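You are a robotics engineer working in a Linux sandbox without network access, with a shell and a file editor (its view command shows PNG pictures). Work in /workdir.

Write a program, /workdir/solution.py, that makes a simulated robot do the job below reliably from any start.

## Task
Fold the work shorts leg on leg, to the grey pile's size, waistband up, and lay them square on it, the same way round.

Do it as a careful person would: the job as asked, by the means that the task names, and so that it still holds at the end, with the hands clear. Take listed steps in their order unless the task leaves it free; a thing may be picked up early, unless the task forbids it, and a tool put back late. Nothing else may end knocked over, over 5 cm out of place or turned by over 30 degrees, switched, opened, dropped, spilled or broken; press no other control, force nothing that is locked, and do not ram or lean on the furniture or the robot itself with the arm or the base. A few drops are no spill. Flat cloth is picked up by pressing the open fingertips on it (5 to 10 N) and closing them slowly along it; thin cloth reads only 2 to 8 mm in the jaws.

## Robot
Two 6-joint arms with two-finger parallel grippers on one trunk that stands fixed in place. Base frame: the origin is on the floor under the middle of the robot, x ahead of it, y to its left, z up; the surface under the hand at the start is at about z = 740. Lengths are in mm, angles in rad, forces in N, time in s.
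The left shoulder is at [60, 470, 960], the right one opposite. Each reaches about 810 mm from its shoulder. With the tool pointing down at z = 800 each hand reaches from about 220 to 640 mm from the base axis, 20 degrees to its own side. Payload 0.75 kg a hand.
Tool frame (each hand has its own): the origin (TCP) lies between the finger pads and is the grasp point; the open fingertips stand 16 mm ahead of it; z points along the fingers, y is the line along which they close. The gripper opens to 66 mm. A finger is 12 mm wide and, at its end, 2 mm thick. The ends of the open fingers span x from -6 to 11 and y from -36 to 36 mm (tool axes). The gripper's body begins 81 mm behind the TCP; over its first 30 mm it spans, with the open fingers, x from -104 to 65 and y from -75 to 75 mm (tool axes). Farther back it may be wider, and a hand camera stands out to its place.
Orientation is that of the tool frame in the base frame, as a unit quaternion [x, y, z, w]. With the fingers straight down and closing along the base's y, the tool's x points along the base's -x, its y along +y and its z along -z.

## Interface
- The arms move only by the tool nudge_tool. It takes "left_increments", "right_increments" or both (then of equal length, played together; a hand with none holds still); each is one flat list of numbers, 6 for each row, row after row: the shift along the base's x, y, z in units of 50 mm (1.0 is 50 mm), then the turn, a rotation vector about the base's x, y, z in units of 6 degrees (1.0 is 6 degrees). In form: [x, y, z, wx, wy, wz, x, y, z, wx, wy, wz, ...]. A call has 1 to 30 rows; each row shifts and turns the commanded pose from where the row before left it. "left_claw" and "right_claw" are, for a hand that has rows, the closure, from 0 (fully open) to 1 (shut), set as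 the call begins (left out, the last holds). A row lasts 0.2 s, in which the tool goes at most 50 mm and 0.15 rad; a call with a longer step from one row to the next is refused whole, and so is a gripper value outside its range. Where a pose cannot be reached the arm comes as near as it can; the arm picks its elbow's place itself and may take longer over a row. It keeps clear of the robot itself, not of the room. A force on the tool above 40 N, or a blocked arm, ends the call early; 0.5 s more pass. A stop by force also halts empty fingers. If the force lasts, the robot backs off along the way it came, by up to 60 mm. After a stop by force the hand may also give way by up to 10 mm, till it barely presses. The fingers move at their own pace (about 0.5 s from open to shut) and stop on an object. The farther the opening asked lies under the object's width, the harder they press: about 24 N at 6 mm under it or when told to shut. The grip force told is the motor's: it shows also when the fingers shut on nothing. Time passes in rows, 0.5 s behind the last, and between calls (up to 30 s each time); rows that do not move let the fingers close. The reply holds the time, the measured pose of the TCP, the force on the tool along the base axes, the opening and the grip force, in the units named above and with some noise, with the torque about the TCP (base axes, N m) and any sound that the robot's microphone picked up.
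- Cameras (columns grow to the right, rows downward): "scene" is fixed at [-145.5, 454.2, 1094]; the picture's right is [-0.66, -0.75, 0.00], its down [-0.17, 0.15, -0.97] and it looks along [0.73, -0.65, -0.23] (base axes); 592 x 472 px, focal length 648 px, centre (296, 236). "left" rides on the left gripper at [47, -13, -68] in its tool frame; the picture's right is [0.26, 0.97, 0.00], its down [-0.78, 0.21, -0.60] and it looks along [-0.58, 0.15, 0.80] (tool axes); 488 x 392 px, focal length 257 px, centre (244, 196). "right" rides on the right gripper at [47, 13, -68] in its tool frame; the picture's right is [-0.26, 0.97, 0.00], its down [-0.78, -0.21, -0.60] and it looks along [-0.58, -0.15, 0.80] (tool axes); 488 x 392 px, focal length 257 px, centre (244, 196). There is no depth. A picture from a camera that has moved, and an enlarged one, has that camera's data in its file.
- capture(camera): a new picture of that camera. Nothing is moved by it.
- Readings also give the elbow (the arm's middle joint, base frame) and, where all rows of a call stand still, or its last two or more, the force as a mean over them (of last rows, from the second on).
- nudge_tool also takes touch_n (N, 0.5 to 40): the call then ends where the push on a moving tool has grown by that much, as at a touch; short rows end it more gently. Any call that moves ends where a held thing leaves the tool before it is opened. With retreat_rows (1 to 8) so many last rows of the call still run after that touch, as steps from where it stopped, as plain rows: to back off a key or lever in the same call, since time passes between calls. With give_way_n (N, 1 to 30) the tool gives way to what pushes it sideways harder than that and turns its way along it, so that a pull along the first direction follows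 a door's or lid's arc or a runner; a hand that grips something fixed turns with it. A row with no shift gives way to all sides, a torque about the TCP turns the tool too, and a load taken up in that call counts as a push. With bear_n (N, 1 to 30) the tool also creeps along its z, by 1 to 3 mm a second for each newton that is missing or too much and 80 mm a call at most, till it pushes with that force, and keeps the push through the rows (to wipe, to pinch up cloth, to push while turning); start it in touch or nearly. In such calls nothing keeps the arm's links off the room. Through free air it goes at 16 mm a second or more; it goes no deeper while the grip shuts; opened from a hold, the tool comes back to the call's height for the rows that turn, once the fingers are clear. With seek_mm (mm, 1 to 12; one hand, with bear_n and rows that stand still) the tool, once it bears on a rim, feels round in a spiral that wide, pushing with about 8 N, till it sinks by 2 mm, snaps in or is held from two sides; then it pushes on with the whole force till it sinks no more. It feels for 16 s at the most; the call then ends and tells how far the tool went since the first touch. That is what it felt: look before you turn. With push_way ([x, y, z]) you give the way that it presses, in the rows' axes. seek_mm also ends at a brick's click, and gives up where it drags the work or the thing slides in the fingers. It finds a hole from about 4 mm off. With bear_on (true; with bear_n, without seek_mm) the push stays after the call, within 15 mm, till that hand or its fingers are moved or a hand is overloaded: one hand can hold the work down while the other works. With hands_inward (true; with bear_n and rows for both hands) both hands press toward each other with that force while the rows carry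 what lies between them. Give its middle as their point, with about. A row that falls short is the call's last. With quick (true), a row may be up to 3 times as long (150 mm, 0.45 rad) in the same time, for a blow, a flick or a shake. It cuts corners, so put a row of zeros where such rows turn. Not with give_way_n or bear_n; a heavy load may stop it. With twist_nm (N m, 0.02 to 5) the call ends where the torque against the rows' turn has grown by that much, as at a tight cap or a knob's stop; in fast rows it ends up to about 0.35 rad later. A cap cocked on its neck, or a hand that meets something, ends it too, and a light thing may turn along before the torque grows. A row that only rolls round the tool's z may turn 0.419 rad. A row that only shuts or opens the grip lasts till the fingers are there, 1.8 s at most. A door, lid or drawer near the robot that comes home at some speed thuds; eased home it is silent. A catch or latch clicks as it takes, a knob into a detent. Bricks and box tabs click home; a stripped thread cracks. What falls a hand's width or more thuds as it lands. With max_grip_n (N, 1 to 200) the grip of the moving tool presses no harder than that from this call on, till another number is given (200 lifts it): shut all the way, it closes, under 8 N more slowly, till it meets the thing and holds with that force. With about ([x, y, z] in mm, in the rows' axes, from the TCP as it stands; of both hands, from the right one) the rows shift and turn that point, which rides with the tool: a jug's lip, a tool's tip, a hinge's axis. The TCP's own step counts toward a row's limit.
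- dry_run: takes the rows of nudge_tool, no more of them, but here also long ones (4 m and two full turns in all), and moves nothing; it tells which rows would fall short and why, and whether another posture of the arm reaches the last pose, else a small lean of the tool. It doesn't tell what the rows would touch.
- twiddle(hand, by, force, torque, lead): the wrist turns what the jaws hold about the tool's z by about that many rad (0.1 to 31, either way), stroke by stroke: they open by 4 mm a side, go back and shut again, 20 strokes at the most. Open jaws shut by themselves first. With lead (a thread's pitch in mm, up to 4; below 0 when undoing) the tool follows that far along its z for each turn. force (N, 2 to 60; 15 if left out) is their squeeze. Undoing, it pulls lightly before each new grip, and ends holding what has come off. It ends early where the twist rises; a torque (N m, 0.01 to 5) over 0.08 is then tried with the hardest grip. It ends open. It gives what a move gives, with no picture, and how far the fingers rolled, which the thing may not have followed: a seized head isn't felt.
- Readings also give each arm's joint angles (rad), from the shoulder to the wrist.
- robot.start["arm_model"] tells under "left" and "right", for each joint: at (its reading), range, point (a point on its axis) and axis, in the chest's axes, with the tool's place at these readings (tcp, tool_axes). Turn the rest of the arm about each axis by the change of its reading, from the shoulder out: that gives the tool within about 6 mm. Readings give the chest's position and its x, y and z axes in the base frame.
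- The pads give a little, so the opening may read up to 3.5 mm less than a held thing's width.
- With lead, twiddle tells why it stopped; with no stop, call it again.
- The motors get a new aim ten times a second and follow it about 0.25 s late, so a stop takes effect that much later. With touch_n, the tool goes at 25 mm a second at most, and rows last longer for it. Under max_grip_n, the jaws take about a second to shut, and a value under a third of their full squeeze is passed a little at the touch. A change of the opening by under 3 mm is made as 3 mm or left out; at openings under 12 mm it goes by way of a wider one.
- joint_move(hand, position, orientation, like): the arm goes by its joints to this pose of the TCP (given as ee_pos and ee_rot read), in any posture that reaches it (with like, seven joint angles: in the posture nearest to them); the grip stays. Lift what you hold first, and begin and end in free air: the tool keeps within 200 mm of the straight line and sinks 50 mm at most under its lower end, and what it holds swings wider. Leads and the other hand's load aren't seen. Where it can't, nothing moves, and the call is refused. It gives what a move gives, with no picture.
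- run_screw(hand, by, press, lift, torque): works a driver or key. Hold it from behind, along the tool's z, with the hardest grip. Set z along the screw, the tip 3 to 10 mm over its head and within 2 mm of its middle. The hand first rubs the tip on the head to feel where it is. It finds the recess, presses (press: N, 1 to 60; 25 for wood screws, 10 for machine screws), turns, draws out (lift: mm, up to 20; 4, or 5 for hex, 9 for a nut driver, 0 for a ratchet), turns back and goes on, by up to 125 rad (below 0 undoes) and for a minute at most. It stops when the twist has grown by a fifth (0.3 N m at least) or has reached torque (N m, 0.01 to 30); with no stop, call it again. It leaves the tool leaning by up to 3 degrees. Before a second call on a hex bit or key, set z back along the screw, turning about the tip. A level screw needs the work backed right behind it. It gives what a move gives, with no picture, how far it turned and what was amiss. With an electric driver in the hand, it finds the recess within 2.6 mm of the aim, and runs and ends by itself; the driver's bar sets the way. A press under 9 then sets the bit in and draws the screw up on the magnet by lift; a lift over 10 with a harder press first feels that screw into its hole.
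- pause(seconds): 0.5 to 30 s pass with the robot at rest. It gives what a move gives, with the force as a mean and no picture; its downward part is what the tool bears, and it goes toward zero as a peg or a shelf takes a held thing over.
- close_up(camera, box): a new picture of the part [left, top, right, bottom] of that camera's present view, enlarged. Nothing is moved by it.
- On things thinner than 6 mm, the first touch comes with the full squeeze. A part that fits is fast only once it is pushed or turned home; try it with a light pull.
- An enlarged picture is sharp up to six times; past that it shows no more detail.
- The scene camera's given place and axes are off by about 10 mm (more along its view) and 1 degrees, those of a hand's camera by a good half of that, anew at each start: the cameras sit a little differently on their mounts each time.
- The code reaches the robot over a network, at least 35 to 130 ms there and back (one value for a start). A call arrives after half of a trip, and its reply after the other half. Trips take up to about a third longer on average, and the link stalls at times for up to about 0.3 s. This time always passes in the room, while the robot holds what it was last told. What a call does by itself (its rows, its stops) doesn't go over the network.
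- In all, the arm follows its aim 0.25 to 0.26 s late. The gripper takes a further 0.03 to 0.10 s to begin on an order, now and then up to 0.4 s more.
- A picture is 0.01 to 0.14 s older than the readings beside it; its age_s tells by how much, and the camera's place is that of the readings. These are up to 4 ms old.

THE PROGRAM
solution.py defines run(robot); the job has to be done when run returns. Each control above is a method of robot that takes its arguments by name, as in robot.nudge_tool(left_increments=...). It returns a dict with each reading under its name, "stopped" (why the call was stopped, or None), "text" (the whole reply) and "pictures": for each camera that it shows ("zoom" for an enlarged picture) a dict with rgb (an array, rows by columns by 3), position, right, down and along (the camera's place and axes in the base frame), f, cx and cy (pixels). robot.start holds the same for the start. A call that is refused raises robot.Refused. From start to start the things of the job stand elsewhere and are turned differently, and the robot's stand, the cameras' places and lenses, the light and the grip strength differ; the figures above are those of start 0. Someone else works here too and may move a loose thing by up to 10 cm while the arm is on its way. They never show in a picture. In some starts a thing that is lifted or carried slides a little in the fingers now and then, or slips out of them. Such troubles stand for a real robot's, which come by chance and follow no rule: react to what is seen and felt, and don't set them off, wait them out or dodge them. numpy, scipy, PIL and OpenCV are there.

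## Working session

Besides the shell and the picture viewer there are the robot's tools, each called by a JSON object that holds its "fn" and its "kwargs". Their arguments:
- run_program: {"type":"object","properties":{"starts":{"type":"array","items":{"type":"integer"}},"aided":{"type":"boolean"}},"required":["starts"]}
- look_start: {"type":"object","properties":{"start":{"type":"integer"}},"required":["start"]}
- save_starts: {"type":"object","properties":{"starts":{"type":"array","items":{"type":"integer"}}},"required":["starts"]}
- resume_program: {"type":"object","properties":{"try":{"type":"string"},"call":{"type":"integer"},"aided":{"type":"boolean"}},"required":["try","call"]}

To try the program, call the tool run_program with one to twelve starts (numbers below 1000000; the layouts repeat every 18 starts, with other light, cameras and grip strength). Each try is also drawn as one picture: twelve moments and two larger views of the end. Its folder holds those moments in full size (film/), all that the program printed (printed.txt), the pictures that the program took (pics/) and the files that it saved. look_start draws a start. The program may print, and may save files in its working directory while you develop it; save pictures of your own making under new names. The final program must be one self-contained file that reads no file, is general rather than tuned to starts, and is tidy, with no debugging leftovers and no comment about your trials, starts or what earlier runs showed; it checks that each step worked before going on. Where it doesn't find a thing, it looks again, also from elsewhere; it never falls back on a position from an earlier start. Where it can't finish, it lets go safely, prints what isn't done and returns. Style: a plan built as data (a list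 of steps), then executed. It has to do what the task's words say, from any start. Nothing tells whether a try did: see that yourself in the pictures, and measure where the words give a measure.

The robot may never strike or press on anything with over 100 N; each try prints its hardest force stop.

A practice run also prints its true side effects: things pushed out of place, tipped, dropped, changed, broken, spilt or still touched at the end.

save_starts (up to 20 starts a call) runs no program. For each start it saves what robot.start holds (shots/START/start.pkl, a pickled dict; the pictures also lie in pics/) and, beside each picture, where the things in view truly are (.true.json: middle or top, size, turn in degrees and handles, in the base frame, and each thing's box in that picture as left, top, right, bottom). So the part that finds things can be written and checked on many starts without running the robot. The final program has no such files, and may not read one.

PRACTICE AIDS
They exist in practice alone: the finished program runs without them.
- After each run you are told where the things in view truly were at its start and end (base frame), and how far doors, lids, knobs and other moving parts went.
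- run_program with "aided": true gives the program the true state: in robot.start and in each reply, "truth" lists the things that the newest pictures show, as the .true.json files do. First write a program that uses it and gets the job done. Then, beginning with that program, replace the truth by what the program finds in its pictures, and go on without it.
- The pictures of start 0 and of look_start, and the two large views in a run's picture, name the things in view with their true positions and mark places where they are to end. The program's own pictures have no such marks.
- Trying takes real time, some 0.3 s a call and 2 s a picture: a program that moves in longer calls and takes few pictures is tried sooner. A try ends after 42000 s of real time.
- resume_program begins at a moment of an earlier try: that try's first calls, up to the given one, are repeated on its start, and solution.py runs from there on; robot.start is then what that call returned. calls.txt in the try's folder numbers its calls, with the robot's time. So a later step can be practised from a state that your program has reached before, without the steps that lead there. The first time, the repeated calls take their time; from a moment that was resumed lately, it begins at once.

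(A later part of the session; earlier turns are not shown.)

View /workdir/tmp/m1.png

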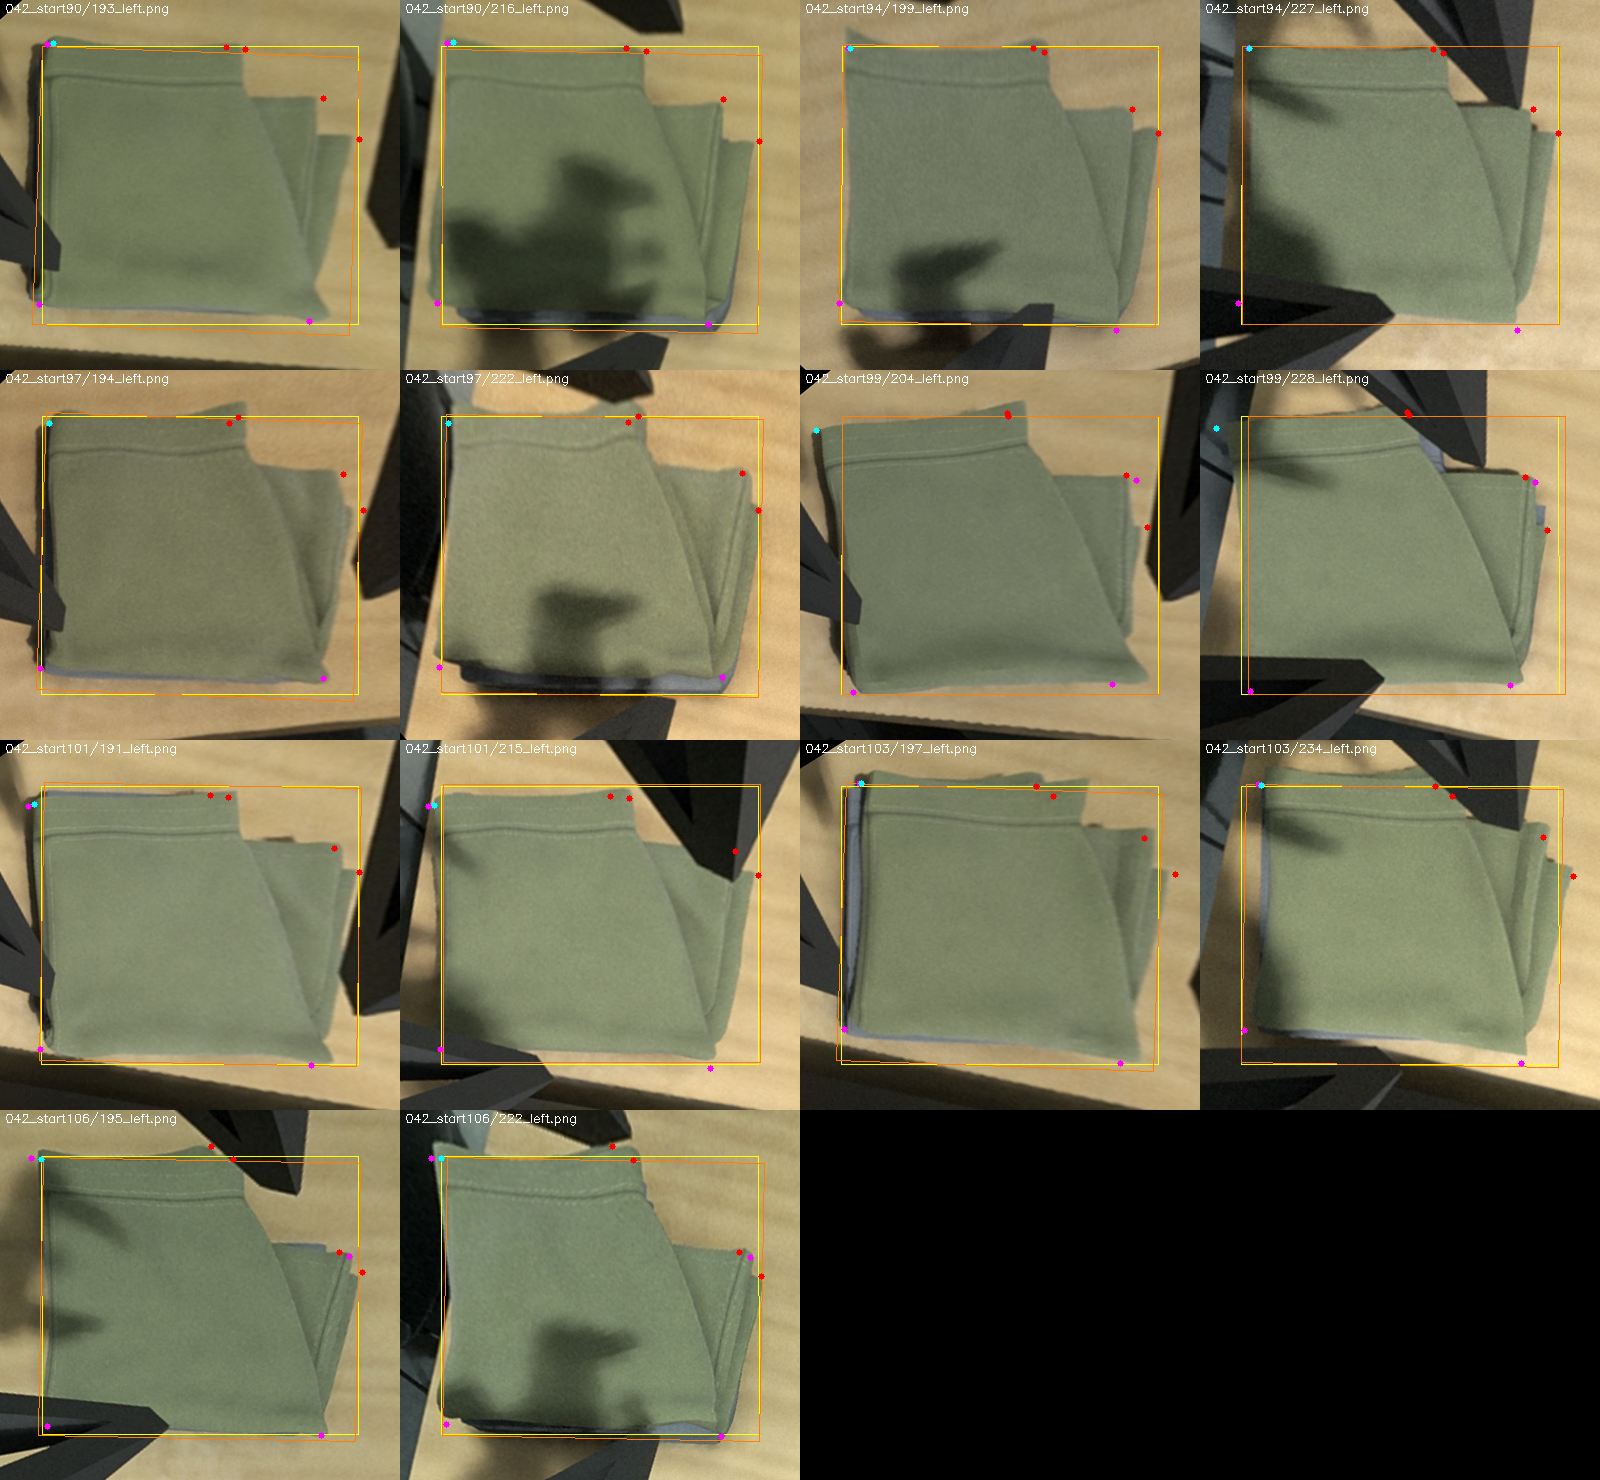

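```bash
cd /workdir; wc -l dev/sol.py; sed -n 1,420p dev/sol.py
```

```text
1119 dev/sol.py
"""Folds the work shorts leg on leg and stacks them, waistband up, on the grey pile.

The shorts are lifted by their middle line, so that the legs hang back to back, and laid down on
their side. They are then lifted by the second fold line and draped on the pile. That takes both
hands, and only the left one reaches the pile, so the pile is slid to the middle of the bench for
it and slid back afterwards.

Lengths are in mm and angles in degrees, joint angles in rad. A pose is (fingertip middle,
rotation) in the base frame, corrected for the arm's own errors, which are measured first.
"""
from collections import namedtuple
from contextlib import suppress
from itertools import product

import cv2
import numpy as np
from scipy.optimize import least_squares
from scipy.sparse.csgraph import connected_components
from scipy.spatial import cKDTree
from scipy.spatial.transform import Rotation

LEFT, RIGHT = "left", "right"
HANDS = (LEFT, RIGHT)
SIDE = {LEFT: -1, RIGHT: 1}
OTHER = {LEFT: RIGHT, RIGHT: LEFT}
SHOULDER = {LEFT: np.array([60.0, 470, 960]), RIGHT: np.array([60.0, -470, 960])}
REST = {LEFT: (330, 470, 1000), RIGHT: (330, -400, 1000)}
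UPPER_ARM, FOREARM, WRIST_TO_TCP, ELBOW_OFFSET = 305.9, 300.0, 200.0, 0.1974
TIP, UP = np.array([0.0, 0, 16]), np.array([0.0, 0, 1])
PRESS_DOWN = {"push_way": [0, 0, -1]}

BENCH, CLOTH, PILE_EDGE, PILE_TOP = 740.0, 744.0, 762.0, 772.0
LENGTH = 480.0          # hem to waistband
WAIST = 394.0           # along the waistband of the open shorts
FOLDED_LENGTH = 260.0   # waistband to the second fold
RIDGE = 407.0           # between the two grips on the middle line
LEG_GAP = 62.0          # between the legs, where they are pinched
HALF_OPENING = 33.0
PILE_HALF_SIZE = (139.0, 158.5)

# Outlines, anticlockwise. The shorts' origin is the middle of the hem, with x toward the waistband.
RIGHT_HALF = [(189, 0), (186, -7), (176, -13), (140, -20), (60, -29), (0, -35), (0, -317), (100, -306),
              (170, -297), (188, -286), (210, -283), (240, -278), (280, -269), (320, -256), (360, -240),
              (400, -221), (435, -201), (450, -198), (480, -197)]
OPEN_OUTLINE = RIGHT_HALF + [(x, -y) for x, y in RIGHT_HALF[:0:-1]]
HALVED_OUTLINE = RIGHT_HALF + [(480, 0)]
PILE_OUTLINE = [(136, 151), (-128, 151), (-131, 100), (-135, 0), (-138, -112), (-125, -127), (-100, -139),
                (-50, -147), (0, -150), (51, -151), (52, -138), (66, -135), (67, -56), (85, -44),
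                (110, -38), (137, -36)]
FOLDED_OUTLINE = [(131, 153), (-139, 149), (-138, -133), (-50, -141), (50, -148), (72, -135), (72, -60), (95, -46),
                  (135, -38), (131, 50)]

# Where the open fingers may stand in the left camera's picture; the right one is its mirror image.
FINGER_ZONES = [[(0, 82), (165, 88), (186, 150), (76, 392), (0, 392)],
                [(330, 134), (488, 198), (488, 392), (330, 392), (294, 195)]]
# Calibration views: camera place, the spot looked at, and the bearing of the picture's lower edge.
SURVEY_VIEWS = {
    RIGHT: [((400, -60, 1150), (420, 0), 200), ((350, -250, 1050), (400, -150), 180),
            ((450, -130, 1020), (430, -130), -90), ((250, -60, 1030), (430, 0), 10),
            ((420, -120, 1150), (420, -100), 90)],
    LEFT: [((400, 250, 1150), (400, 200), 180), ((350, 150, 1050), (400, 150), -90),
           ((250, 130, 1030), (430, 60), -10), ((450, 150, 1020), (430, 130), 90),
           ((400, 100, 1120), (420, 0), 150)],
}
# Expected size of an arm's errors: six joint zeros, camera turn, camera shift, focal length in percent.
ERROR_SIZE = np.array([2.0] * 6 + [0.6] * 3 + [6.0] * 3 + [1.0])
# The pile's edges, by the way along y that it is pushed: slant, distance from the middle, range for the fingers.
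Edge = namedtuple("Edge", "slant distance least most")
PUSHED_EDGE = {-1: Edge(-1, 161, -55, 45), 1: Edge(-6, 161, -45, 20)}


class Unfinished(Exception):
    """A step did not work and cannot be put right."""


# ---------------------------------------------------------------- geometry

def unit(vector):
    return np.asarray(vector, float) / np.linalg.norm(vector)


def heading(angle):
    return np.array([np.cos(np.radians(angle)), np.sin(np.radians(angle)), 0.0])


def bearing(vector):
    return np.degrees(np.arctan2(vector[1], vector[0]))


def wrapped(angle):
    return (angle + 180) % 360 - 180


def at_height(point, z):
    return np.array([point[0], point[1], z], float)


def level_distance(a, b):
    return np.hypot(a[0] - b[0], a[1] - b[1])


def turned(points, angle):
    """Plane points turned about the origin."""
    c, s, _ = heading(angle)
    return np.asarray(points, float) @ np.array([[c, s], [-s, c]])


class Frame:
    """A place and a turn on the bench."""

    def __init__(self, x, y, angle):
        self.origin, self.angle = np.array([x, y], float), angle
        self.ahead, self.left = heading(angle), heading(angle + 90)

    @classmethod
    def through(cls, local, point, angle):
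        """The frame with this turn in which `point` has the coordinates `local`."""
        return cls(*(np.asarray(point)[:2] - turned(local, angle)), angle)

    def at(self, x, y, z=CLOTH):
        return at_height(self.to_base([x, y]), z)

    def to_base(self, points):
        return self.origin + turned(points, self.angle)

    def to_local(self, points):
        return turned(np.asarray(points)[..., :2] - self.origin, -self.angle)


# ---------------------------------------------------------------- arm model

def leaned(rotation, lean, toward):
    """The rotation tipped so that the fingers point by `lean` toward a bearing."""
    return Rotation.from_rotvec(np.radians(lean) * heading(toward - 90)) * rotation


def fingers_down(yaw, lean=0):
    """Jaws level and closing across the bearing `yaw`, fingers pointing by `lean` along it."""
    return leaned(Rotation.from_euler("z", yaw, degrees=True) * Rotation.from_quat([0, 1, 0, 0]), lean, yaw)


def solve_joints(hand, tip, rotation):
    """The six joint angles for a pose, and the distance from the shoulder to the wrist."""
    tool = rotation.as_matrix()
    wrist = tip - (WRIST_TO_TCP + TIP[2]) * tool[:, 2] - SHOULDER[hand]
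    stretch = np.linalg.norm(wrist)
    d = np.clip(stretch, 50, UPPER_ARM + FOREARM - 0.01)
    waist, rise = np.arctan2(wrist[1], wrist[0]), np.arcsin(wrist[2] / stretch)
    upper = rise + np.arccos((UPPER_ARM ** 2 + d * d - FOREARM ** 2) / (2 * UPPER_ARM * d))
    fore = rise - np.arccos((FOREARM ** 2 + d * d - UPPER_ARM ** 2) / (2 * FOREARM * d))
    shoulder = np.pi / 2 - upper - ELBOW_OFFSET
    m = Rotation.from_euler("ZY", [waist, -fore]).as_matrix().T @ np.c_[tool[:, 2], tool[:, 1], -tool[:, 0]]
    return np.array([waist, shoulder, np.pi / 2 - fore - shoulder, np.arctan2(m[1, 0], -m[2, 0]),
                     np.arccos(np.clip(m[0, 0], -1, 1)), np.arctan2(m[0, 1], m[0, 2])]), stretch


def joint_axes(hand, q):
    """Direction and a point of each joint's axis."""
    waist = Rotation.from_euler("z", q[0])
    upper = np.pi / 2 - q[1] - ELBOW_OFFSET
    elbow = SHOULDER[hand] + UPPER_ARM * waist.apply([np.cos(upper), 0, np.sin(upper)])
    fore = waist * Rotation.from_euler("YX", [q[1] + q[2] - np.pi / 2, q[3]])
    across, along = waist.apply([0, 1, 0]), fore.apply([1, 0, 0])
    wrist = elbow + FOREARM * along
    directions = [(0, 0, 1), across, across, along, fore.apply([0, 1, 0]),
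                  fore.apply([np.cos(q[4]), 0, -np.sin(q[4])])]
    return np.array(directions), np.array([SHOULDER[hand], SHOULDER[hand], elbow, wrist, wrist, wrist])


def joint_shift(axes, offsets):
    """The turn and shift that the tool undergoes when the joints move on by these angles."""
    turn, shift = np.eye(3), np.zeros(3)
    steps = Rotation.from_rotvec(axes[0] * np.radians(offsets)[:, None]).as_matrix()
    for step, point in zip(steps[::-1], axes[1][::-1]):
        turn, shift = step @ turn, step @ (shift - point) + point
    return turn, shift


def read_joints(hand, reply):
    j, side = reply[hand + "_joint angles"], SIDE[hand]
    return np.array([side * j[0], j[1], j[3], side * j[4], j[5], side * j[6]])


def reachable(hand, tip, rotation, stretch_limit=582):
    q, stretch = solve_joints(hand, tip, rotation)
    return (stretch < stretch_limit and -1.7 < q[1] < 1.17 and 0.1 < q[2] < 2.95
            and abs(q[3]) < 2.9 and 0.2 < q[4] < 2.08 and abs(q[5]) < 2.95)


def hands_gap(one, other):
    """Roughly the room between two grippers at these poses."""
    balls = np.array([[0, 0, -20, 40], [-50, 0, -112, 70], [25, 0, -100, 75], [0, 0, -200, 50]])
    first, second = (tip + rotation.apply(balls[:, :3]) for tip, rotation in (one, other))
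    return (np.linalg.norm(first[:, None] - second, axis=2) - balls[:, 3] - balls[:, 3:]).min()


def stretched(hand, tip, rotation):
    """The pose, leaned away from the shoulder no more than is needed to reach it."""
    tip = np.asarray(tip, float)
    for lean in range(0, 80, 2):
        candidate = leaned(rotation, lean, bearing(tip - SHOULDER[hand]))
        q, stretch = solve_joints(hand, tip, candidate)
        if stretch < 584 and q[4] < 2.05:
            break
    return tip, candidate


def level_grip(hand, point, yaw, leans=range(0, 50, 2), skews=(0,)):
    """The rotation with level jaws that reaches a point on the bench, as near the first lean and skew as can be."""
    options = sorted(product(leans, skews), key=lambda o: abs(o[0] - leans[0]) + 0.7 * abs(o[1]))
    for lean, skew in options:
        if reachable(hand, at_height(point, BENCH), fingers_down(yaw + skew, lean), 586):
            return fingers_down(yaw + skew, lean)
    return None


def carrying(hand, tip, yaw, least_lean, least_roll):
    """A pose for holding the fold line across the bearing `yaw`, leaned along that line as little as can be."""
    options = sorted(product(range(int(least_lean), 70, 2), np.arange(least_roll, 40, 2)), key=lambda o: o[0] + 0.3 * o[1])
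    for lean, roll in options:
        rotation = leaned(fingers_down(yaw + 90 * SIDE[hand], lean), roll, yaw)
        if solve_joints(hand, tip, rotation)[1] < 584:
            return tip, rotation
    return None


def camera_mount(hand):
    """The camera's place from the fingertips, and its right, down and along, in tool axes."""
    side = SIDE[hand]
    along = unit([-0.577, -0.15 * side, 0.802])
    down = unit(np.cross(along, [-0.26 * side, 0.966, 0]))
    return np.array([47, 13 * side, -68]) - TIP, np.c_[np.cross(down, along), down, along]


def camera_pose(hand, place, spot, spin):
    """The pose from which the camera at `place` looks at a spot on the bench."""
    offset, mount = camera_mount(hand)
    along = unit(at_height(spot, CLOTH) - place)
    right = unit(np.cross(heading(spin), along))
    rotation = Rotation.from_matrix(np.c_[right, np.cross(along, right), along] @ mount.T)
    return np.asarray(place) - rotation.apply(offset), rotation


# ---------------------------------------------------------------- pictures

def finger_mask(hand):
    mask = cv2.fillPoly(np.zeros((392, 488), "u1"), [np.array(zone) for zone in FINGER_ZONES], 1) > 0
    return mask if hand == LEFT else mask[:, ::-1]


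def colour_masks(hand, rgb):
    """Wood, green cloth and grey cloth, told apart by their hue relative to the wood's."""
    logs = np.log(cv2.GaussianBlur(rgb.astype("f4"), (0, 0), 1.0) + 2)
    red, blue, light = logs[..., 0] - logs[..., 1], logs[..., 2] - logs[..., 1], logs[..., 1]
    tan = (red > 0.07) & (red < 0.45) & (blue < -0.12) & (light > np.percentile(light, 55))
    if tan.sum() < 300:
        wood = 0.19, -0.42, np.percentile(light, 95)
    else:
        tan &= red > np.percentile(red[tan], 85) - 0.07
        wood = [np.median(channel[tan]) for channel in (red, blue, light)]
    red, blue, light = red - wood[0], blue - wood[1], light - wood[2]
    zones = finger_mask(hand)
    fingers = cv2.dilate((zones & ((light < -1.15) | (blue > 0.23))).astype("u1"), np.ones((5, 5), "u1")) > 0
    masks = {"wood": (red > -0.11) & (red < 0.2) & (blue < 0.2) & (light > -2.2) & ~fingers,
             "green": ((red <= -0.11) & (red > -0.45) & (blue < 0.23) & (blue + red < 0.03)
                       & (light > -2.3) & ~fingers),
             "grey": (red < -0.08) & (red > -0.42) & (blue > 0.25) & (light > -1.6) & ~zones}
    return {name: cv2.morphologyEx(mask.astype("u1"), cv2.MORPH_OPEN, np.ones((3, 3), "u1"))
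            for name, mask in masks.items()}


def border_pixels(inside, outside):
    """Pixels where one mask borders on another, with their outward normals."""
    _, labels, stats, _ = cv2.connectedComponentsWithStats(inside)
    inside = inside * (stats[:, 4] > 400)[labels].astype("u1")
    rows, columns = np.nonzero(inside > cv2.erode(inside, cv2.getStructuringElement(cv2.MORPH_CROSS, (3, 3))))
    smooth = cv2.GaussianBlur(inside.astype("f4"), (0, 0), 2.5)
    normals = -np.c_[cv2.Sobel(smooth, -1, 1, 0)[rows, columns], cv2.Sobel(smooth, -1, 0, 1)[rows, columns]]
    normals /= np.linalg.norm(normals, axis=1, keepdims=True) + 1e-9
    pixels, keep = np.c_[columns, rows].astype(float), np.ones(len(rows), bool)
    for mask, step in ((outside, 3), (outside, 6), (inside, -3), (inside, -6)):
        probes = np.rint(pixels + normals * step).astype(int) + 6
        keep &= np.pad(mask, 6)[probes[:, 1], probes[:, 0]] > 0
    return (pixels + 0.5 + 0.45 * normals)[keep], normals[keep]


def fingertip_pixels(views):
    """The corner of each fingertip, from the dark shape that stays put in all of a hand's pictures."""
    mirror = views[0].hand == RIGHT
    light = np.max([cv2.GaussianBlur(view.rgb[..., 1].astype("f4"), (0, 0), 0.8) for view in views], 0)
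    light = light[:, ::-1] if mirror else light
    dark = light < (np.median(light[200:300, 20:80]) + np.median(light[60:180, 200:290])) / 2
    labels = cv2.connectedComponents(cv2.morphologyEx(dark.astype("u1"), cv2.MORPH_OPEN, np.ones((3, 3), "u1")))[1]
    corners = []
    for (left, top, right, bottom), way in (((90, 60, 220, 230), (0.7, -0.7)), ((280, 100, 400, 260), (-0.25, -0.97))):
        window = labels[top:bottom, left:right]
        rows, columns = np.nonzero(window == np.bincount(window[window > 0], minlength=1).argmax())
        pixels = np.c_[columns + left, rows + top] + 0.5
        reach = pixels @ way
        corners.append(pixels[reach > reach.max() - 1].mean(0) + 2 * np.array(way))
    return np.array([(488 - u if mirror else u, v) for u, v in corners])


class View:
    """A picture of a hand's camera, with the arm's readings at that moment."""

    def __init__(self, hand, picture, reply):
        self.hand, self.rgb, self.focal = hand, picture["rgb"], picture["f"]
        self.centre = np.array([picture["cx"], picture["cy"]])
        self.place = np.array(picture["position"], float)
        self.axes = np.c_[picture["right"], picture["down"], picture["along"]]
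        self.tool = Rotation.from_quat(reply[hand + "_ee_rot"]).as_matrix()
        self.joints = joint_axes(hand, read_joints(hand, reply))
        self.masks = colour_masks(hand, self.rgb)

    def border(self, shape):
        return border_pixels(self.masks[shape.colour], sum(self.masks[name] for name in shape.ground))

    def on_plane(self, pixels, z, errors):
        """Where the pixels lie in a level plane, given the arm's errors."""
        turn, shift = joint_shift(self.joints, errors[:6])
        place = turn @ (self.place + self.tool @ errors[9:12]) + shift
        axes = turn @ Rotation.from_rotvec(self.tool @ np.radians(errors[6:9])).as_matrix() @ self.axes
        rays = np.c_[(pixels - self.centre) * (1 + errors[12] / 100) / self.focal, np.ones(len(pixels))] @ axes.T
        return place[:2] + rays[:, :2] * ((z - place[2]) / np.minimum(rays[:, 2:], -0.05))

    def edge(self, border, z, errors):
        """A border as points and outward normals in a level plane."""
        pixels, normals = border
        points = self.on_plane(pixels, z, errors)
        tangents = self.on_plane(pixels + normals[:, ::-1] * [1, -1], z, errors) - points
        return points, turned(tangents / np.linalg.norm(tangents, axis=1, keepdims=True), -90)

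    def fingertip_misfit(self, corners, errors):
        """How far the fingertips show from where the camera's errors would put them, in pixels."""
        offset, mount = camera_mount(self.hand)
        tips = np.array([[5.5, -HALF_OPENING * SIDE[self.hand] * s, 0] for s in (-1, 1)])
        rays = (tips - offset - errors[9:12]) @ Rotation.from_rotvec(np.radians(errors[6:9])).as_matrix() @ mount
        return (self.centre + self.focal * rays[:, :2] / rays[:, 2:] / (1 + errors[12] / 100) - corners).ravel()


class Shape:
    """A known outline that can be fitted to edges seen on the bench."""

    def __init__(self, corners, colour, z, ground=("wood",)):
        self.colour, self.z, self.ground = colour, z, ground
        corners = np.array(corners, float)
        points, normals = [], []
        for a, b in zip(corners, np.roll(corners, -1, 0)):
            count = max(1, round(np.linalg.norm(b - a) / 2))
            points += list(np.linspace(a, b, count, endpoint=False))
            normals += [turned(unit(b - a), -90)] * count
        self.points, self.normals = np.array(points), np.array(normals)
        self.tree = cKDTree(np.c_[self.points, 25 * self.normals])

    def match(self, frame, points, normals, gate):
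        """For each edge point the outline point that it belongs to, and whether it lies within the gate."""
        local, facing = frame.to_local(points), turned(normals, -frame.angle)
        index = self.tree.query(np.c_[local, 25 * facing])[1]
        near = np.linalg.norm(local - self.points[index], axis=1) < gate
        return index, near & ((facing * self.normals[index]).sum(1) > 0.7)

    def gaps(self, frame, points, index):
        return ((frame.to_local(points) - self.points[index]) * self.normals[index]).sum(1)

    def search(self, points, normals, angles):
        """A rough frame: each pair of like-facing edge and outline points votes for a place."""
        thin = max(1, len(points) // 250)
        points, normals, best = points[::thin], normals[::thin], (-1, None)
        for angle in angles:
            seen, known = np.nonzero(normals @ turned(self.normals[::3], angle).T > 0.96)
            places = points[seen] - turned(self.points[::3], angle)[known]
            votes, xs, ys = np.histogram2d(*places.T, bins=(np.arange(0, 900, 8), np.arange(-600, 900, 8)))
            votes = cv2.GaussianBlur(votes, (0, 0), 0.8)
            i, j = np.unravel_index(votes.argmax(), votes.shape)
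            if votes[i, j] > best[0]:
                best = votes[i, j], Frame(xs[i] + 4, ys[j] + 4, angle)
        return best[1]

    def fit(self, points, normals, angles):
        """The best frame, and the share of the outline that the edges bear out."""
        if len(points) < 60:
            return None, 0.0
        frame = self.search(points, normals, angles)
        for gate in (35, 25, 18, 14):
            index, near = self.match(frame, points, normals, gate)
            if near.sum() < 40:
                return None, 0.0
            frame = Frame(*least_squares(lambda x: self.gaps(Frame(*x), points[near], index[near]),
                                         [*frame.origin, frame.angle], loss="soft_l1", f_scale=2).x)
        seen = cKDTree(frame.to_local(points[near])).query(self.points)[0] < 14
        pinned = np.linalg.eigvalsh(self.normals[seen].T @ self.normals[seen])[0] > 25
        return frame, seen.mean() * pinned


OPEN_SHORTS = Shape(OPEN_OUTLINE, "green", CLOTH)
HALVED_SHORTS = Shape(HALVED_OUTLINE, "green", CLOTH + 2)
PILE = Shape(PILE_OUTLINE, "grey", PILE_EDGE)
FOLDED_SHORTS = Shape(FOLDED_OUTLINE, "green", PILE_TOP + 16, ("wood", "grey"))


def calibrate(views):
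    """Both arms' errors and the open shorts' frame that best explain all the views, and how well each agrees."""
    borders = [tuple(part[::3] for part in view.border(OPEN_SHORTS)) for view in views]
    own = {hand: [view for view in views if view.hand == hand] for hand in HANDS}
    tips = {hand: fingertip_pixels(own[hand]) for hand in HANDS}

    def unpack(x):
        return {LEFT: x[:13], RIGHT: x[13:26]}, Frame(*x[26:])

    def misfit(x, matches):
        errors, frame = unpack(x)
        parts = [OPEN_SHORTS.gaps(frame, view.on_plane(pixels[near], CLOTH, errors[view.hand]), index[near]) / 5
                 for view, (pixels, _), (index, near) in zip(views, borders, matches)]
        parts += [own[hand][0].fingertip_misfit(tips[hand], errors[hand]) / 4 for hand in HANDS]
        return np.concatenate(parts + [errors[hand] / ERROR_SIZE for hand in HANDS])

    edges = [view.edge(border, CLOTH, np.zeros(13)) for view, border in zip(views, borders)]
    frames = [OPEN_SHORTS.fit(*edge, range(-24, 25, 3))[0] for edge in edges]
    if any(frame is None for frame in frames):
```

```bash
cd /workdir; sed -n 420,800p dev/sol.py
```

```text
    if any(frame is None for frame in frames):
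        return None, None, [0.0]
    x = np.r_[np.zeros(26), np.median([[*frame.origin, frame.angle] for frame in frames], 0)]
    for gate in (20, 20, 12, 8):
        matches = [OPEN_SHORTS.match(frame, *edge, gate) for frame, edge in zip(frames, edges)]
        x = least_squares(misfit, x, loss="soft_l1", args=(matches,), max_nfev=12).x
        errors, frame = unpack(x)
        edges = [view.edge(border, CLOTH, errors[view.hand]) for view, border in zip(views, borders)]
        frames = [frame] * len(views)
    return errors, frame, [OPEN_SHORTS.match(frame, *edge, 8)[1].mean() for edge in edges]


def edge_place(frame, edges, axis, sign, span, expected):
    """Where, along an axis of the frame, the edge facing that way lies within a span of the other axis; else None."""
    local, facing = frame.to_local(edges[0]), turned(edges[1], -frame.angle)
    chosen = (facing[:, axis] * sign > 0.7) & (abs(local[:, axis] - expected) < 45)
    chosen &= (local[:, 1 - axis] > span[0]) & (local[:, 1 - axis] < span[1])
    return np.median(local[chosen, axis]) if chosen.sum() > 8 else None


def waistband_middle(points, normals, hem):
    """The frame at the middle of the waistband's edge, pointing away from the lifted hem; None if unclear."""
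    far = points[np.linalg.norm(points - hem[:2], axis=1) > 150]
    if len(far) < 100:
        return None
    frame = Frame(*hem[:2], bearing(far.mean(0) - hem[:2]))
    for _ in range(2):
        local, facing = frame.to_local(points), turned(normals, -frame.angle)
        band = local[(facing[:, 0] > 0.45) & (local[:, 0] > 100) & (local[:, 0] < 520) & (abs(local[:, 1]) < 260)]
        if len(band) < 80:
            return None
        labels = connected_components(np.linalg.norm(band[:, None] - band, axis=2) < 10)[1]
        band = band[labels == np.bincount(labels).argmax()]
        band = band[np.argsort(band[:, 1])]
        if len(band) < 80:
            return None
        line = frame.to_base([band[0], *(part.mean(0) for part in np.array_split(band, 20)), band[-1]])
        run = np.r_[0, np.cumsum(np.linalg.norm(np.diff(line, axis=0), axis=1))]
        right, middle, left = np.transpose([np.interp(run[-1] / 2 + np.array([-90, 0, 90]), run, axis) for axis in line.T])
        frame = Frame(*hem[:2], bearing(left - right) - 90)
    return Frame(*middle, frame.angle) if abs(run[-1] - WAIST) < 30 else None


# ---------------------------------------------------------------- moving and looking

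class Arms:
    """Moves the hands and takes pictures, allowing for the arms' errors."""

    def __init__(self, robot):
        self.robot, self.reply = robot, robot.start
        self.errors = {hand: np.zeros(13) for hand in HANDS}

    def read_pose(self, hand):
        rotation = Rotation.from_quat(self.reply[hand + "_ee_rot"])
        return np.array(self.reply[hand + "_ee_pos"], float), rotation

    def pose(self, hand):
        tcp, rotation = self.read_pose(hand)
        turn, shift = joint_shift(joint_axes(hand, read_joints(hand, self.reply)), self.errors[hand][:6])
        return turn @ (tcp + rotation.apply(TIP)) + shift, Rotation.from_matrix(turn) * rotation

    def tip(self, hand):
        return self.pose(hand)[0]

    def width(self, hand):
        return self.reply[hand + "_width"]

    def pressing(self, hand):
        return self.reply[hand + "_wrist_force"][2] > 9

    def as_read(self, hand, tip, rotation):
        """The TCP and rotation that the arm reads when it truly has this pose."""
        axes = joint_axes(hand, solve_joints(hand, tip, rotation)[0])
        turn, shift = joint_shift(axes, -self.errors[hand][:6])
        return turn @ (tip - rotation.apply(TIP)) + shift, Rotation.from_matrix(turn) * rotation

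    def play(self, rows, claw=None, **options):
        """Plays the rows of each hand; False if they were cut short."""
        for first in range(0, len(next(iter(rows.values()))), 30):
            call = {hand + "_increments": np.ravel(rows[hand][first:first + 30]).tolist() for hand in rows}
            if claw is not None:
                call.update({hand + "_claw": claw for hand in rows})
            self.reply = self.robot.nudge_tool(**call, **options)
            if self.reply["stopped"] or "out of reach" in self.reply["text"]:
                return False
        return True

    def hold(self, hands, count, **options):
        return self.play({hand: np.zeros((count, 6)) for hand in hands}, **options)

    def move(self, stations, step=40, wait=0, **options):
        """Moves the hands together through stations, each of which gives a pose for every moving hand."""
        now = {hand: self.read_pose(hand) for hand in stations[0]}
        rows = {hand: [] for hand in now}
        for station in stations:
            goal = {hand: self.as_read(hand, *station[hand]) for hand in now}
            legs = {hand: (goal[hand][0] - now[hand][0], (goal[hand][1] * now[hand][1].inv()).as_rotvec())
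                    for hand in now}
            count = 1 + int(max(max(np.linalg.norm(shift) / step, np.linalg.norm(turn) / 0.12)
                                for shift, turn in legs.values()))
            for hand, (shift, turn) in legs.items():
                rows[hand] += [np.r_[shift / 50, np.degrees(turn) / 6] / count] * count
            now = goal
        return self.play({hand: rows[hand] + [np.zeros(6)] * wait for hand in rows}, **options)

    def settle(self, station, tolerance=3.0):
        """Works off the sag and friction that keep the hands from their poses."""
        for _ in range(4):
            off = {hand: pose for hand, pose in station.items()
                   if np.linalg.norm(pose[0] - self.tip(hand)) > tolerance
                   or np.degrees((pose[1] * self.pose(hand)[1].inv()).magnitude()) > 0.4 * tolerance}
            if not off or any(map(self.pressing, off)) or not self.move([off], step=20):
                return

    def swing(self, hand, tip, rotation):
        """Takes an empty hand to a pose by its joints."""
        tcp, read = self.as_read(hand, np.asarray(tip, float), rotation)
        q, side = solve_joints(hand, tcp + read.apply(TIP), read)[0], SIDE[hand]
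        like = [side * q[0], q[1], 0, q[2], side * q[3], q[4], side * q[5]]
        self.reply = self.robot.joint_move(hand=hand, position=tcp.tolist(), orientation=read.as_quat().tolist(),
                                           like=[float(angle) for angle in like])

    def rest(self, hand):
        if self.tip(hand)[2] < 840:
            self.lift([hand], 100)
        self.swing(hand, REST[hand], fingers_down(0))

    def snap(self, hand):
        reply = self.robot.capture(camera=hand)
        return View(hand, reply["pictures"][hand], {**self.reply, **reply})

    def edges(self, hand, shape):
        """The edges of the shape's colour in a new picture, as points and normals at the shape's height."""
        view = self.snap(hand)
        return view.edge(view.border(shape), shape.z, self.errors[hand])

    def clutter(self, hand):
        """Bench points that a new picture shows covered by something other than the shorts."""
        view = self.snap(hand)
        other = (view.masks["wood"] + view.masks["green"] + finger_mask(hand) == 0).astype("u1")
        rows, columns = np.nonzero(cv2.morphologyEx(other, cv2.MORPH_OPEN, np.ones((7, 7), "u1"))[::3, ::3])
        return view.on_plane(3 * np.c_[columns, rows] + 0.5, BENCH, self.errors[hand])

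    def aim(self, hand, points, height=1140, elsewhere=False):
        """Takes the camera where the most of these bench points show past the fingers."""
        middle = (points.min(0) + points.max(0)) / 2
        offset, mount = camera_mount(hand)
        hidden, joints, here = finger_mask(hand), read_joints(hand, self.reply), self.tip(hand)
        toward, other = bearing(SHOULDER[hand][:2] - middle), self.pose(OTHER[hand])
        options = []
        places = [(0, 0), (60, 0), (120, 0), (200, 0), (130, -40), (130, 40), (220, -35), (220, 35)]
        for (back, aside), drop, spin in product(places, (0, 50), range(-180, 180, 15)):
            place = at_height(middle, height - drop) + back * heading(toward + aside)
            tip, rotation = camera_pose(hand, place, middle, spin)
            if not reachable(hand, tip, rotation) or tip[0] < 260 or hands_gap((tip, rotation), other) < 40:
                continue
            if elsewhere and np.linalg.norm(tip - here) < 50:
                continue
            rays = (np.c_[points, np.full(len(points), CLOTH)] - tip - rotation.apply(offset)) @ rotation.as_matrix() @ mount
            u, v = (np.array([244, 196]) + 257 * rays[:, :2] / rays[:, 2:]).T.astype(int)
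            shown = (abs(u - 244) < 225) & (abs(v - 196) < 178) & ~hidden[v.clip(0, 391), u.clip(0, 487)]
            cost = 0.0007 * back + 0.012 * abs(solve_joints(hand, tip, rotation)[0] - joints).sum() - shown.mean()
            options.append((cost, tip, rotation))
        for _, tip, rotation in sorted(options, key=lambda option: option[0])[:12]:
            with suppress(self.robot.Refused):
                return self.swing(hand, tip, rotation)
        raise Unfinished("the camera cannot be brought over the work")

    def locate(self, hand, shape, guess, views=2, spread=24):
        """Finds a shape near a guessed frame. Returns its frame and the edges seen."""
        points, normals, unseen = np.zeros((0, 2)), np.zeros((0, 2)), np.ones(len(shape.points), bool)
        for count in range(1, views + 3):
            outline = guess.to_base(shape.points)
            self.aim(hand, np.r_[outline[::20], outline[unseen][::2]], elsewhere=count > 1)
            seen = self.edges(hand, shape)
            points, normals = np.r_[points, seen[0]], np.r_[normals, seen[1]]
            frame, share = shape.fit(points, normals, guess.angle + np.arange(-spread, spread + 1, 3))
            if share > 0.8 or share > 0.45 and count >= views:
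                return frame, (points, normals)
            if share > 0.25:
                guess = frame
            if len(points):
                unseen = cKDTree(points).query(guess.to_base(shape.points))[0] > 15
        raise Unfinished(f"the {shape.colour} shorts cannot be made out")

    def still_there(self, hand, shape, frame):
        """False if a new picture shows that the shape no longer lies at its frame."""
        points, normals = self.edges(hand, shape)
        close = np.linalg.norm(points - self.tip(hand)[:2], axis=1) < 250
        return close.sum() < 100 or shape.match(frame, points[close], normals[close], 22)[1].mean() > 0.3

    def lower(self, station, sight=None, claw=0.0):
        """Brings the hands to just over their poses; False if they do not get there or the thing in sight has moved."""
        near = {hand: (tip + 12 * UP, rotation) for hand, (tip, rotation) in station.items()}
        try:
            for hand, (tip, rotation) in near.items():
                self.swing(hand, *stretched(hand, tip + 95 * UP, rotation))
        except self.robot.Refused:
            return False
        if sight and not self.still_there(next(iter(station)), *sight):
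            return False
        self.move([{hand: stretched(hand, tip + [0, 0, 35], rotation) for hand, (tip, rotation) in near.items()}],
                  claw=claw)
        self.move([near], step=20)
        self.settle(near)
        return all(self.tip(hand)[2] < near[hand][0][2] + 6 for hand in near)

    def tipping(self, hand):
        """The moment that a load on one finger alone puts on the tool."""
        axis = np.cross(self.pose(hand)[1].apply([0, 1, 0]), UP)
        return axis * (axis @ self.reply[hand + "_moment"])

    def pinch(self, hands, force):
        """Presses the fingertips on the cloth, rolls the hands so that both fingers bear, and closes them slowly."""
        unloaded = {hand: self.tipping(hand) for hand in hands}
        self.hold(hands, 13, bear_n=force, **PRESS_DOWN)
        share = {hand: (self.tipping(hand) - unloaded[hand]) / (force * HALF_OPENING / 1000) for hand in hands}
        if any(np.linalg.norm(share[hand]) > 0.4 for hand in hands):
            self.play({hand: np.outer([1, 1, 0, 0], np.r_[0, 0, 0, share[hand].clip(-1, 1) / 6]) for hand in hands},
                      bear_n=force, **PRESS_DOWN)
        self.hold(hands, 4, bear_n=force, claw=1, max_grip_n=19, **PRESS_DOWN)
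        self.tighten(hands)

    def unpinch(self, station, force):
        """Sets the hands down where they pinched and opens them along the cloth, which spreads it again."""
        self.move([{hand: (tip + 6 * UP, rotation) for hand, (tip, rotation) in station.items()}], step=15)
        self.hold(station, 9, bear_n=force / 2, **PRESS_DOWN)
        self.hold(station, 5, bear_n=force / 2, claw=0, **PRESS_DOWN)
        self.lift(station, 60)

    def pick_up(self, hands):
        self.lift(hands, 45)
        self.tighten(hands)

    def tighten(self, hands):
        """Shuts the jaws anew, since their force fades as the cloth between them gives."""
        for limit in (18, 200):
            self.hold(hands, 1, claw=1, max_grip_n=limit)

    def shift(self, ways, step=20, **options):
        """Moves each hand through offsets from where it stands."""
        poses = {hand: self.pose(hand) for hand in ways}
        self.move([{hand: stretched(hand, poses[hand][0] + offset, poses[hand][1]) for hand, offset in zip(ways, offsets)}
                   for offsets in zip(*ways.values())], step=step, **options)

    def lift(self, hands, height):
        """Raises the hands; after pressing, the first move is partly spent on easing the press."""
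        goal = {hand: stretched(hand, self.tip(hand) + [0, 0, height], self.pose(hand)[1]) for hand in hands}
        self.move([goal], step=20)
        if any(self.tip(hand)[2] < goal[hand][0][2] - 0.4 * height for hand in hands):
            self.move([goal], step=20)

    def slide(self, hand, paths, force, away=0):
        """Presses the open fingertips down, draws them along paths of poses and lifts them off."""
        self.hold([hand], 9, bear_n=force, **PRESS_DOWN)
        start = self.tip(hand)
        for path in paths:
            stations = [{hand: (at_height(tip, start[2]), rotation)} for tip, rotation in path]
            for _ in range(5):
                self.move(stations, step=12, wait=2, bear_n=force, **PRESS_DOWN)
                stations, lag = stations[-1:], at_height(path[-1][0] - self.tip(hand), 0)
                if np.linalg.norm(lag) < 7:
                    break
        slid, back = self.tip(hand) - start, -lag.clip(-25, 25) + away
        self.shift({hand: [back + [0, 0, 2 * force], back + [0, 0, 2 * force + 110]]}, step=25)
        return slid


def push_path(start, goal, count=8):
    """The frames of the pushed edge along which the pile, sliding square to it, gets from start to goal.

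    Each comes with the offset along that edge at which the push has to act to turn the pile as needed.
    """
    chord = goal.origin - start.origin
    sign = int(np.sign(chord[1]))
    slant = PUSHED_EDGE[sign].slant
    first, last = (heading(frame.angle + slant + 90)[:2] * sign * np.linalg.norm(chord) for frame in (start, goal))
    square, cube = 3 * chord - 2 * first - last, first + last - 2 * chord
    frames, offsets = [], []
    for s in np.linspace(0, 1, count + 1):
        speed, bend = first + 2 * square * s + 3 * cube * s * s, 2 * square + 6 * cube * s
        frames.append(Frame(*(start.origin + first * s + square * s * s + cube * s ** 3), bearing(speed * sign) - 90))
        offsets.append(sign * (speed[0] * bend[1] - speed[1] * bend[0]) / np.linalg.norm(speed) ** 3 * 140 ** 2)
    return frames, np.array(offsets)


def best_goal(pile, goals):
    """Of frames that each come with a cost, the one for which that and the strain of the push are least."""
    def cost(goal):
        strain = abs(push_path(pile, goal[0])[1]).max()
        return goal[1] + 0.5 * strain + max(0, strain - 40)
    return min(goals, key=cost)[0]


def berths(angle):
    """Places where the right hand can load the pile, each with a cost that grows with its turn from `angle`."""
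    places = []
    for turn, shift in product(range(-18, 11, 2), range(-12, 25, 4)):
        x = Frame.through((-108, -87), (294 + shift, 0), turn).origin[0]
        ahead, aside = turned((140, -87), turn) + [x, 0] - SHOULDER[RIGHT][:2]
        y = np.sqrt(720 ** 2 - ahead ** 2) - aside
        if y > 132:
            places.append((Frame(x, y, turn), 1.5 * abs(shift) + abs(turn - angle)))
    return places


def clearance(shorts, pile):
    """How far the pile stays from the halved shorts' seam."""
    return shorts.to_local(pile.to_base(PILE.points))[:, 1].min()


# ---------------------------------------------------------------- the job

HEM_FORCE, NECK_FORCE, FOLD_FORCE, TOW_FORCE = 18, 16, 18, 9
# The least openings that tell of both plies in the jaws.
HEM_BITE, NECK_BITE, FOLD_BITE = 2.8, 3.1, 4.8
LAY_ANGLE, PARK_ANGLE, OVERSHOOT = 42.0, 29.0, 24.0
# The hands' ways in laying leg on leg: distance still to go, and height over the bench.
SIDE_LAY = {RIGHT: [(338, 308), (328, 258), (245, 212), (115, 125), (24, 40), (0, 14)],
            LEFT: [(235, 250), (225, 205), (158, 163), (81, 91), (18, 34), (0, 14)]}
SEAM_DEPTH, EDGE_DEPTHS = 36.0, (40.0, 48.0, 56.0)
LAY_ROLL, LAY_HEIGHT = 18.0, 18.0
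PICK_LEAN = 38
SEAM_AT, WAIST_AT = 150.0, 132.0
LAY_PATH = [(215, 20, 38), (152, 42, 44), (136, 4, 20), (80, 0, 5), (25, 0, 0)]


class Job:
    """The steps of the job, and what has been found out so far."""

    def __init__(self, robot):
        self.arms = Arms(robot)
        self.shorts = self.pile = self.home = self.berth = self.junction = None
        self.grips, self.skews = {}, {}
        self.top, self.seat = PILE, Frame(0, 0, 0)      # what shows of the pile, and the pile's frame in that one's

    def survey(self):
        """Looks at the open shorts from many sides, which gives their place and the arms' errors."""
        arms = self.arms
        for _ in range(3):
            views = []
            arms.rest(LEFT)
            for hand in (RIGHT, LEFT):
                for place, spot, spin in SURVEY_VIEWS[hand]:
                    poses = (camera_pose(hand, place, spot, spin + change) for change in sorted(range(-90, 91, 10), key=abs))
                    arms.swing(hand, *next(pose for pose in poses if reachable(hand, *pose, 590)))
                    views.append(arms.snap(hand))
                if hand == RIGHT:
                    arms.rest(RIGHT)
            errors, self.shorts, agreement = calibrate(views)
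            if min(agreement) > 0.4:
                arms.errors = errors
                return
        raise Unfinished("the open shorts were not found")

    def find_pile(self):
        """Finds the pile beside the shorts and chooses the berth where both hands can load it."""
        self.pile = self.arms.locate(LEFT, PILE, Frame(*self.shorts.to_base([210, 490]), 0))[0]
        self.home = self.pile
        self.berth = best_goal(self.pile, berths(0))

    def close_legs(self):
        """Slides the left leg over until its inner edge meets the right leg's."""
        arms = self.arms
        for _ in range(3):
            shorts = self.shorts
            start, rotation = shorts.at(45, 85), fingers_down(shorts.angle, -10)
            if arms.lower({LEFT: (start, rotation)}, (OPEN_SHORTS, shorts)):
                break
            self.shorts = arms.locate(LEFT, OPEN_SHORTS, shorts)[0]
        else:
            raise Unfinished("the left leg is out of reach")
        slid = -arms.slide(LEFT, [[(start - (LEG_GAP + 8) * shorts.left, rotation)]], 7) @ shorts.left
        if slid < LEG_GAP - 8:
            raise Unfinished("the legs could not be brought together")
        self.junction = shorts.at(43, -slid / 2)

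    def pinch_hem(self):
        """Pinches both legs where they meet. The left camera checks that the left leg follows the lifting hand."""
        arms, shorts = self.arms, self.shorts
        station = {RIGHT: (self.junction, fingers_down(shorts.angle - 8, -18))}
```

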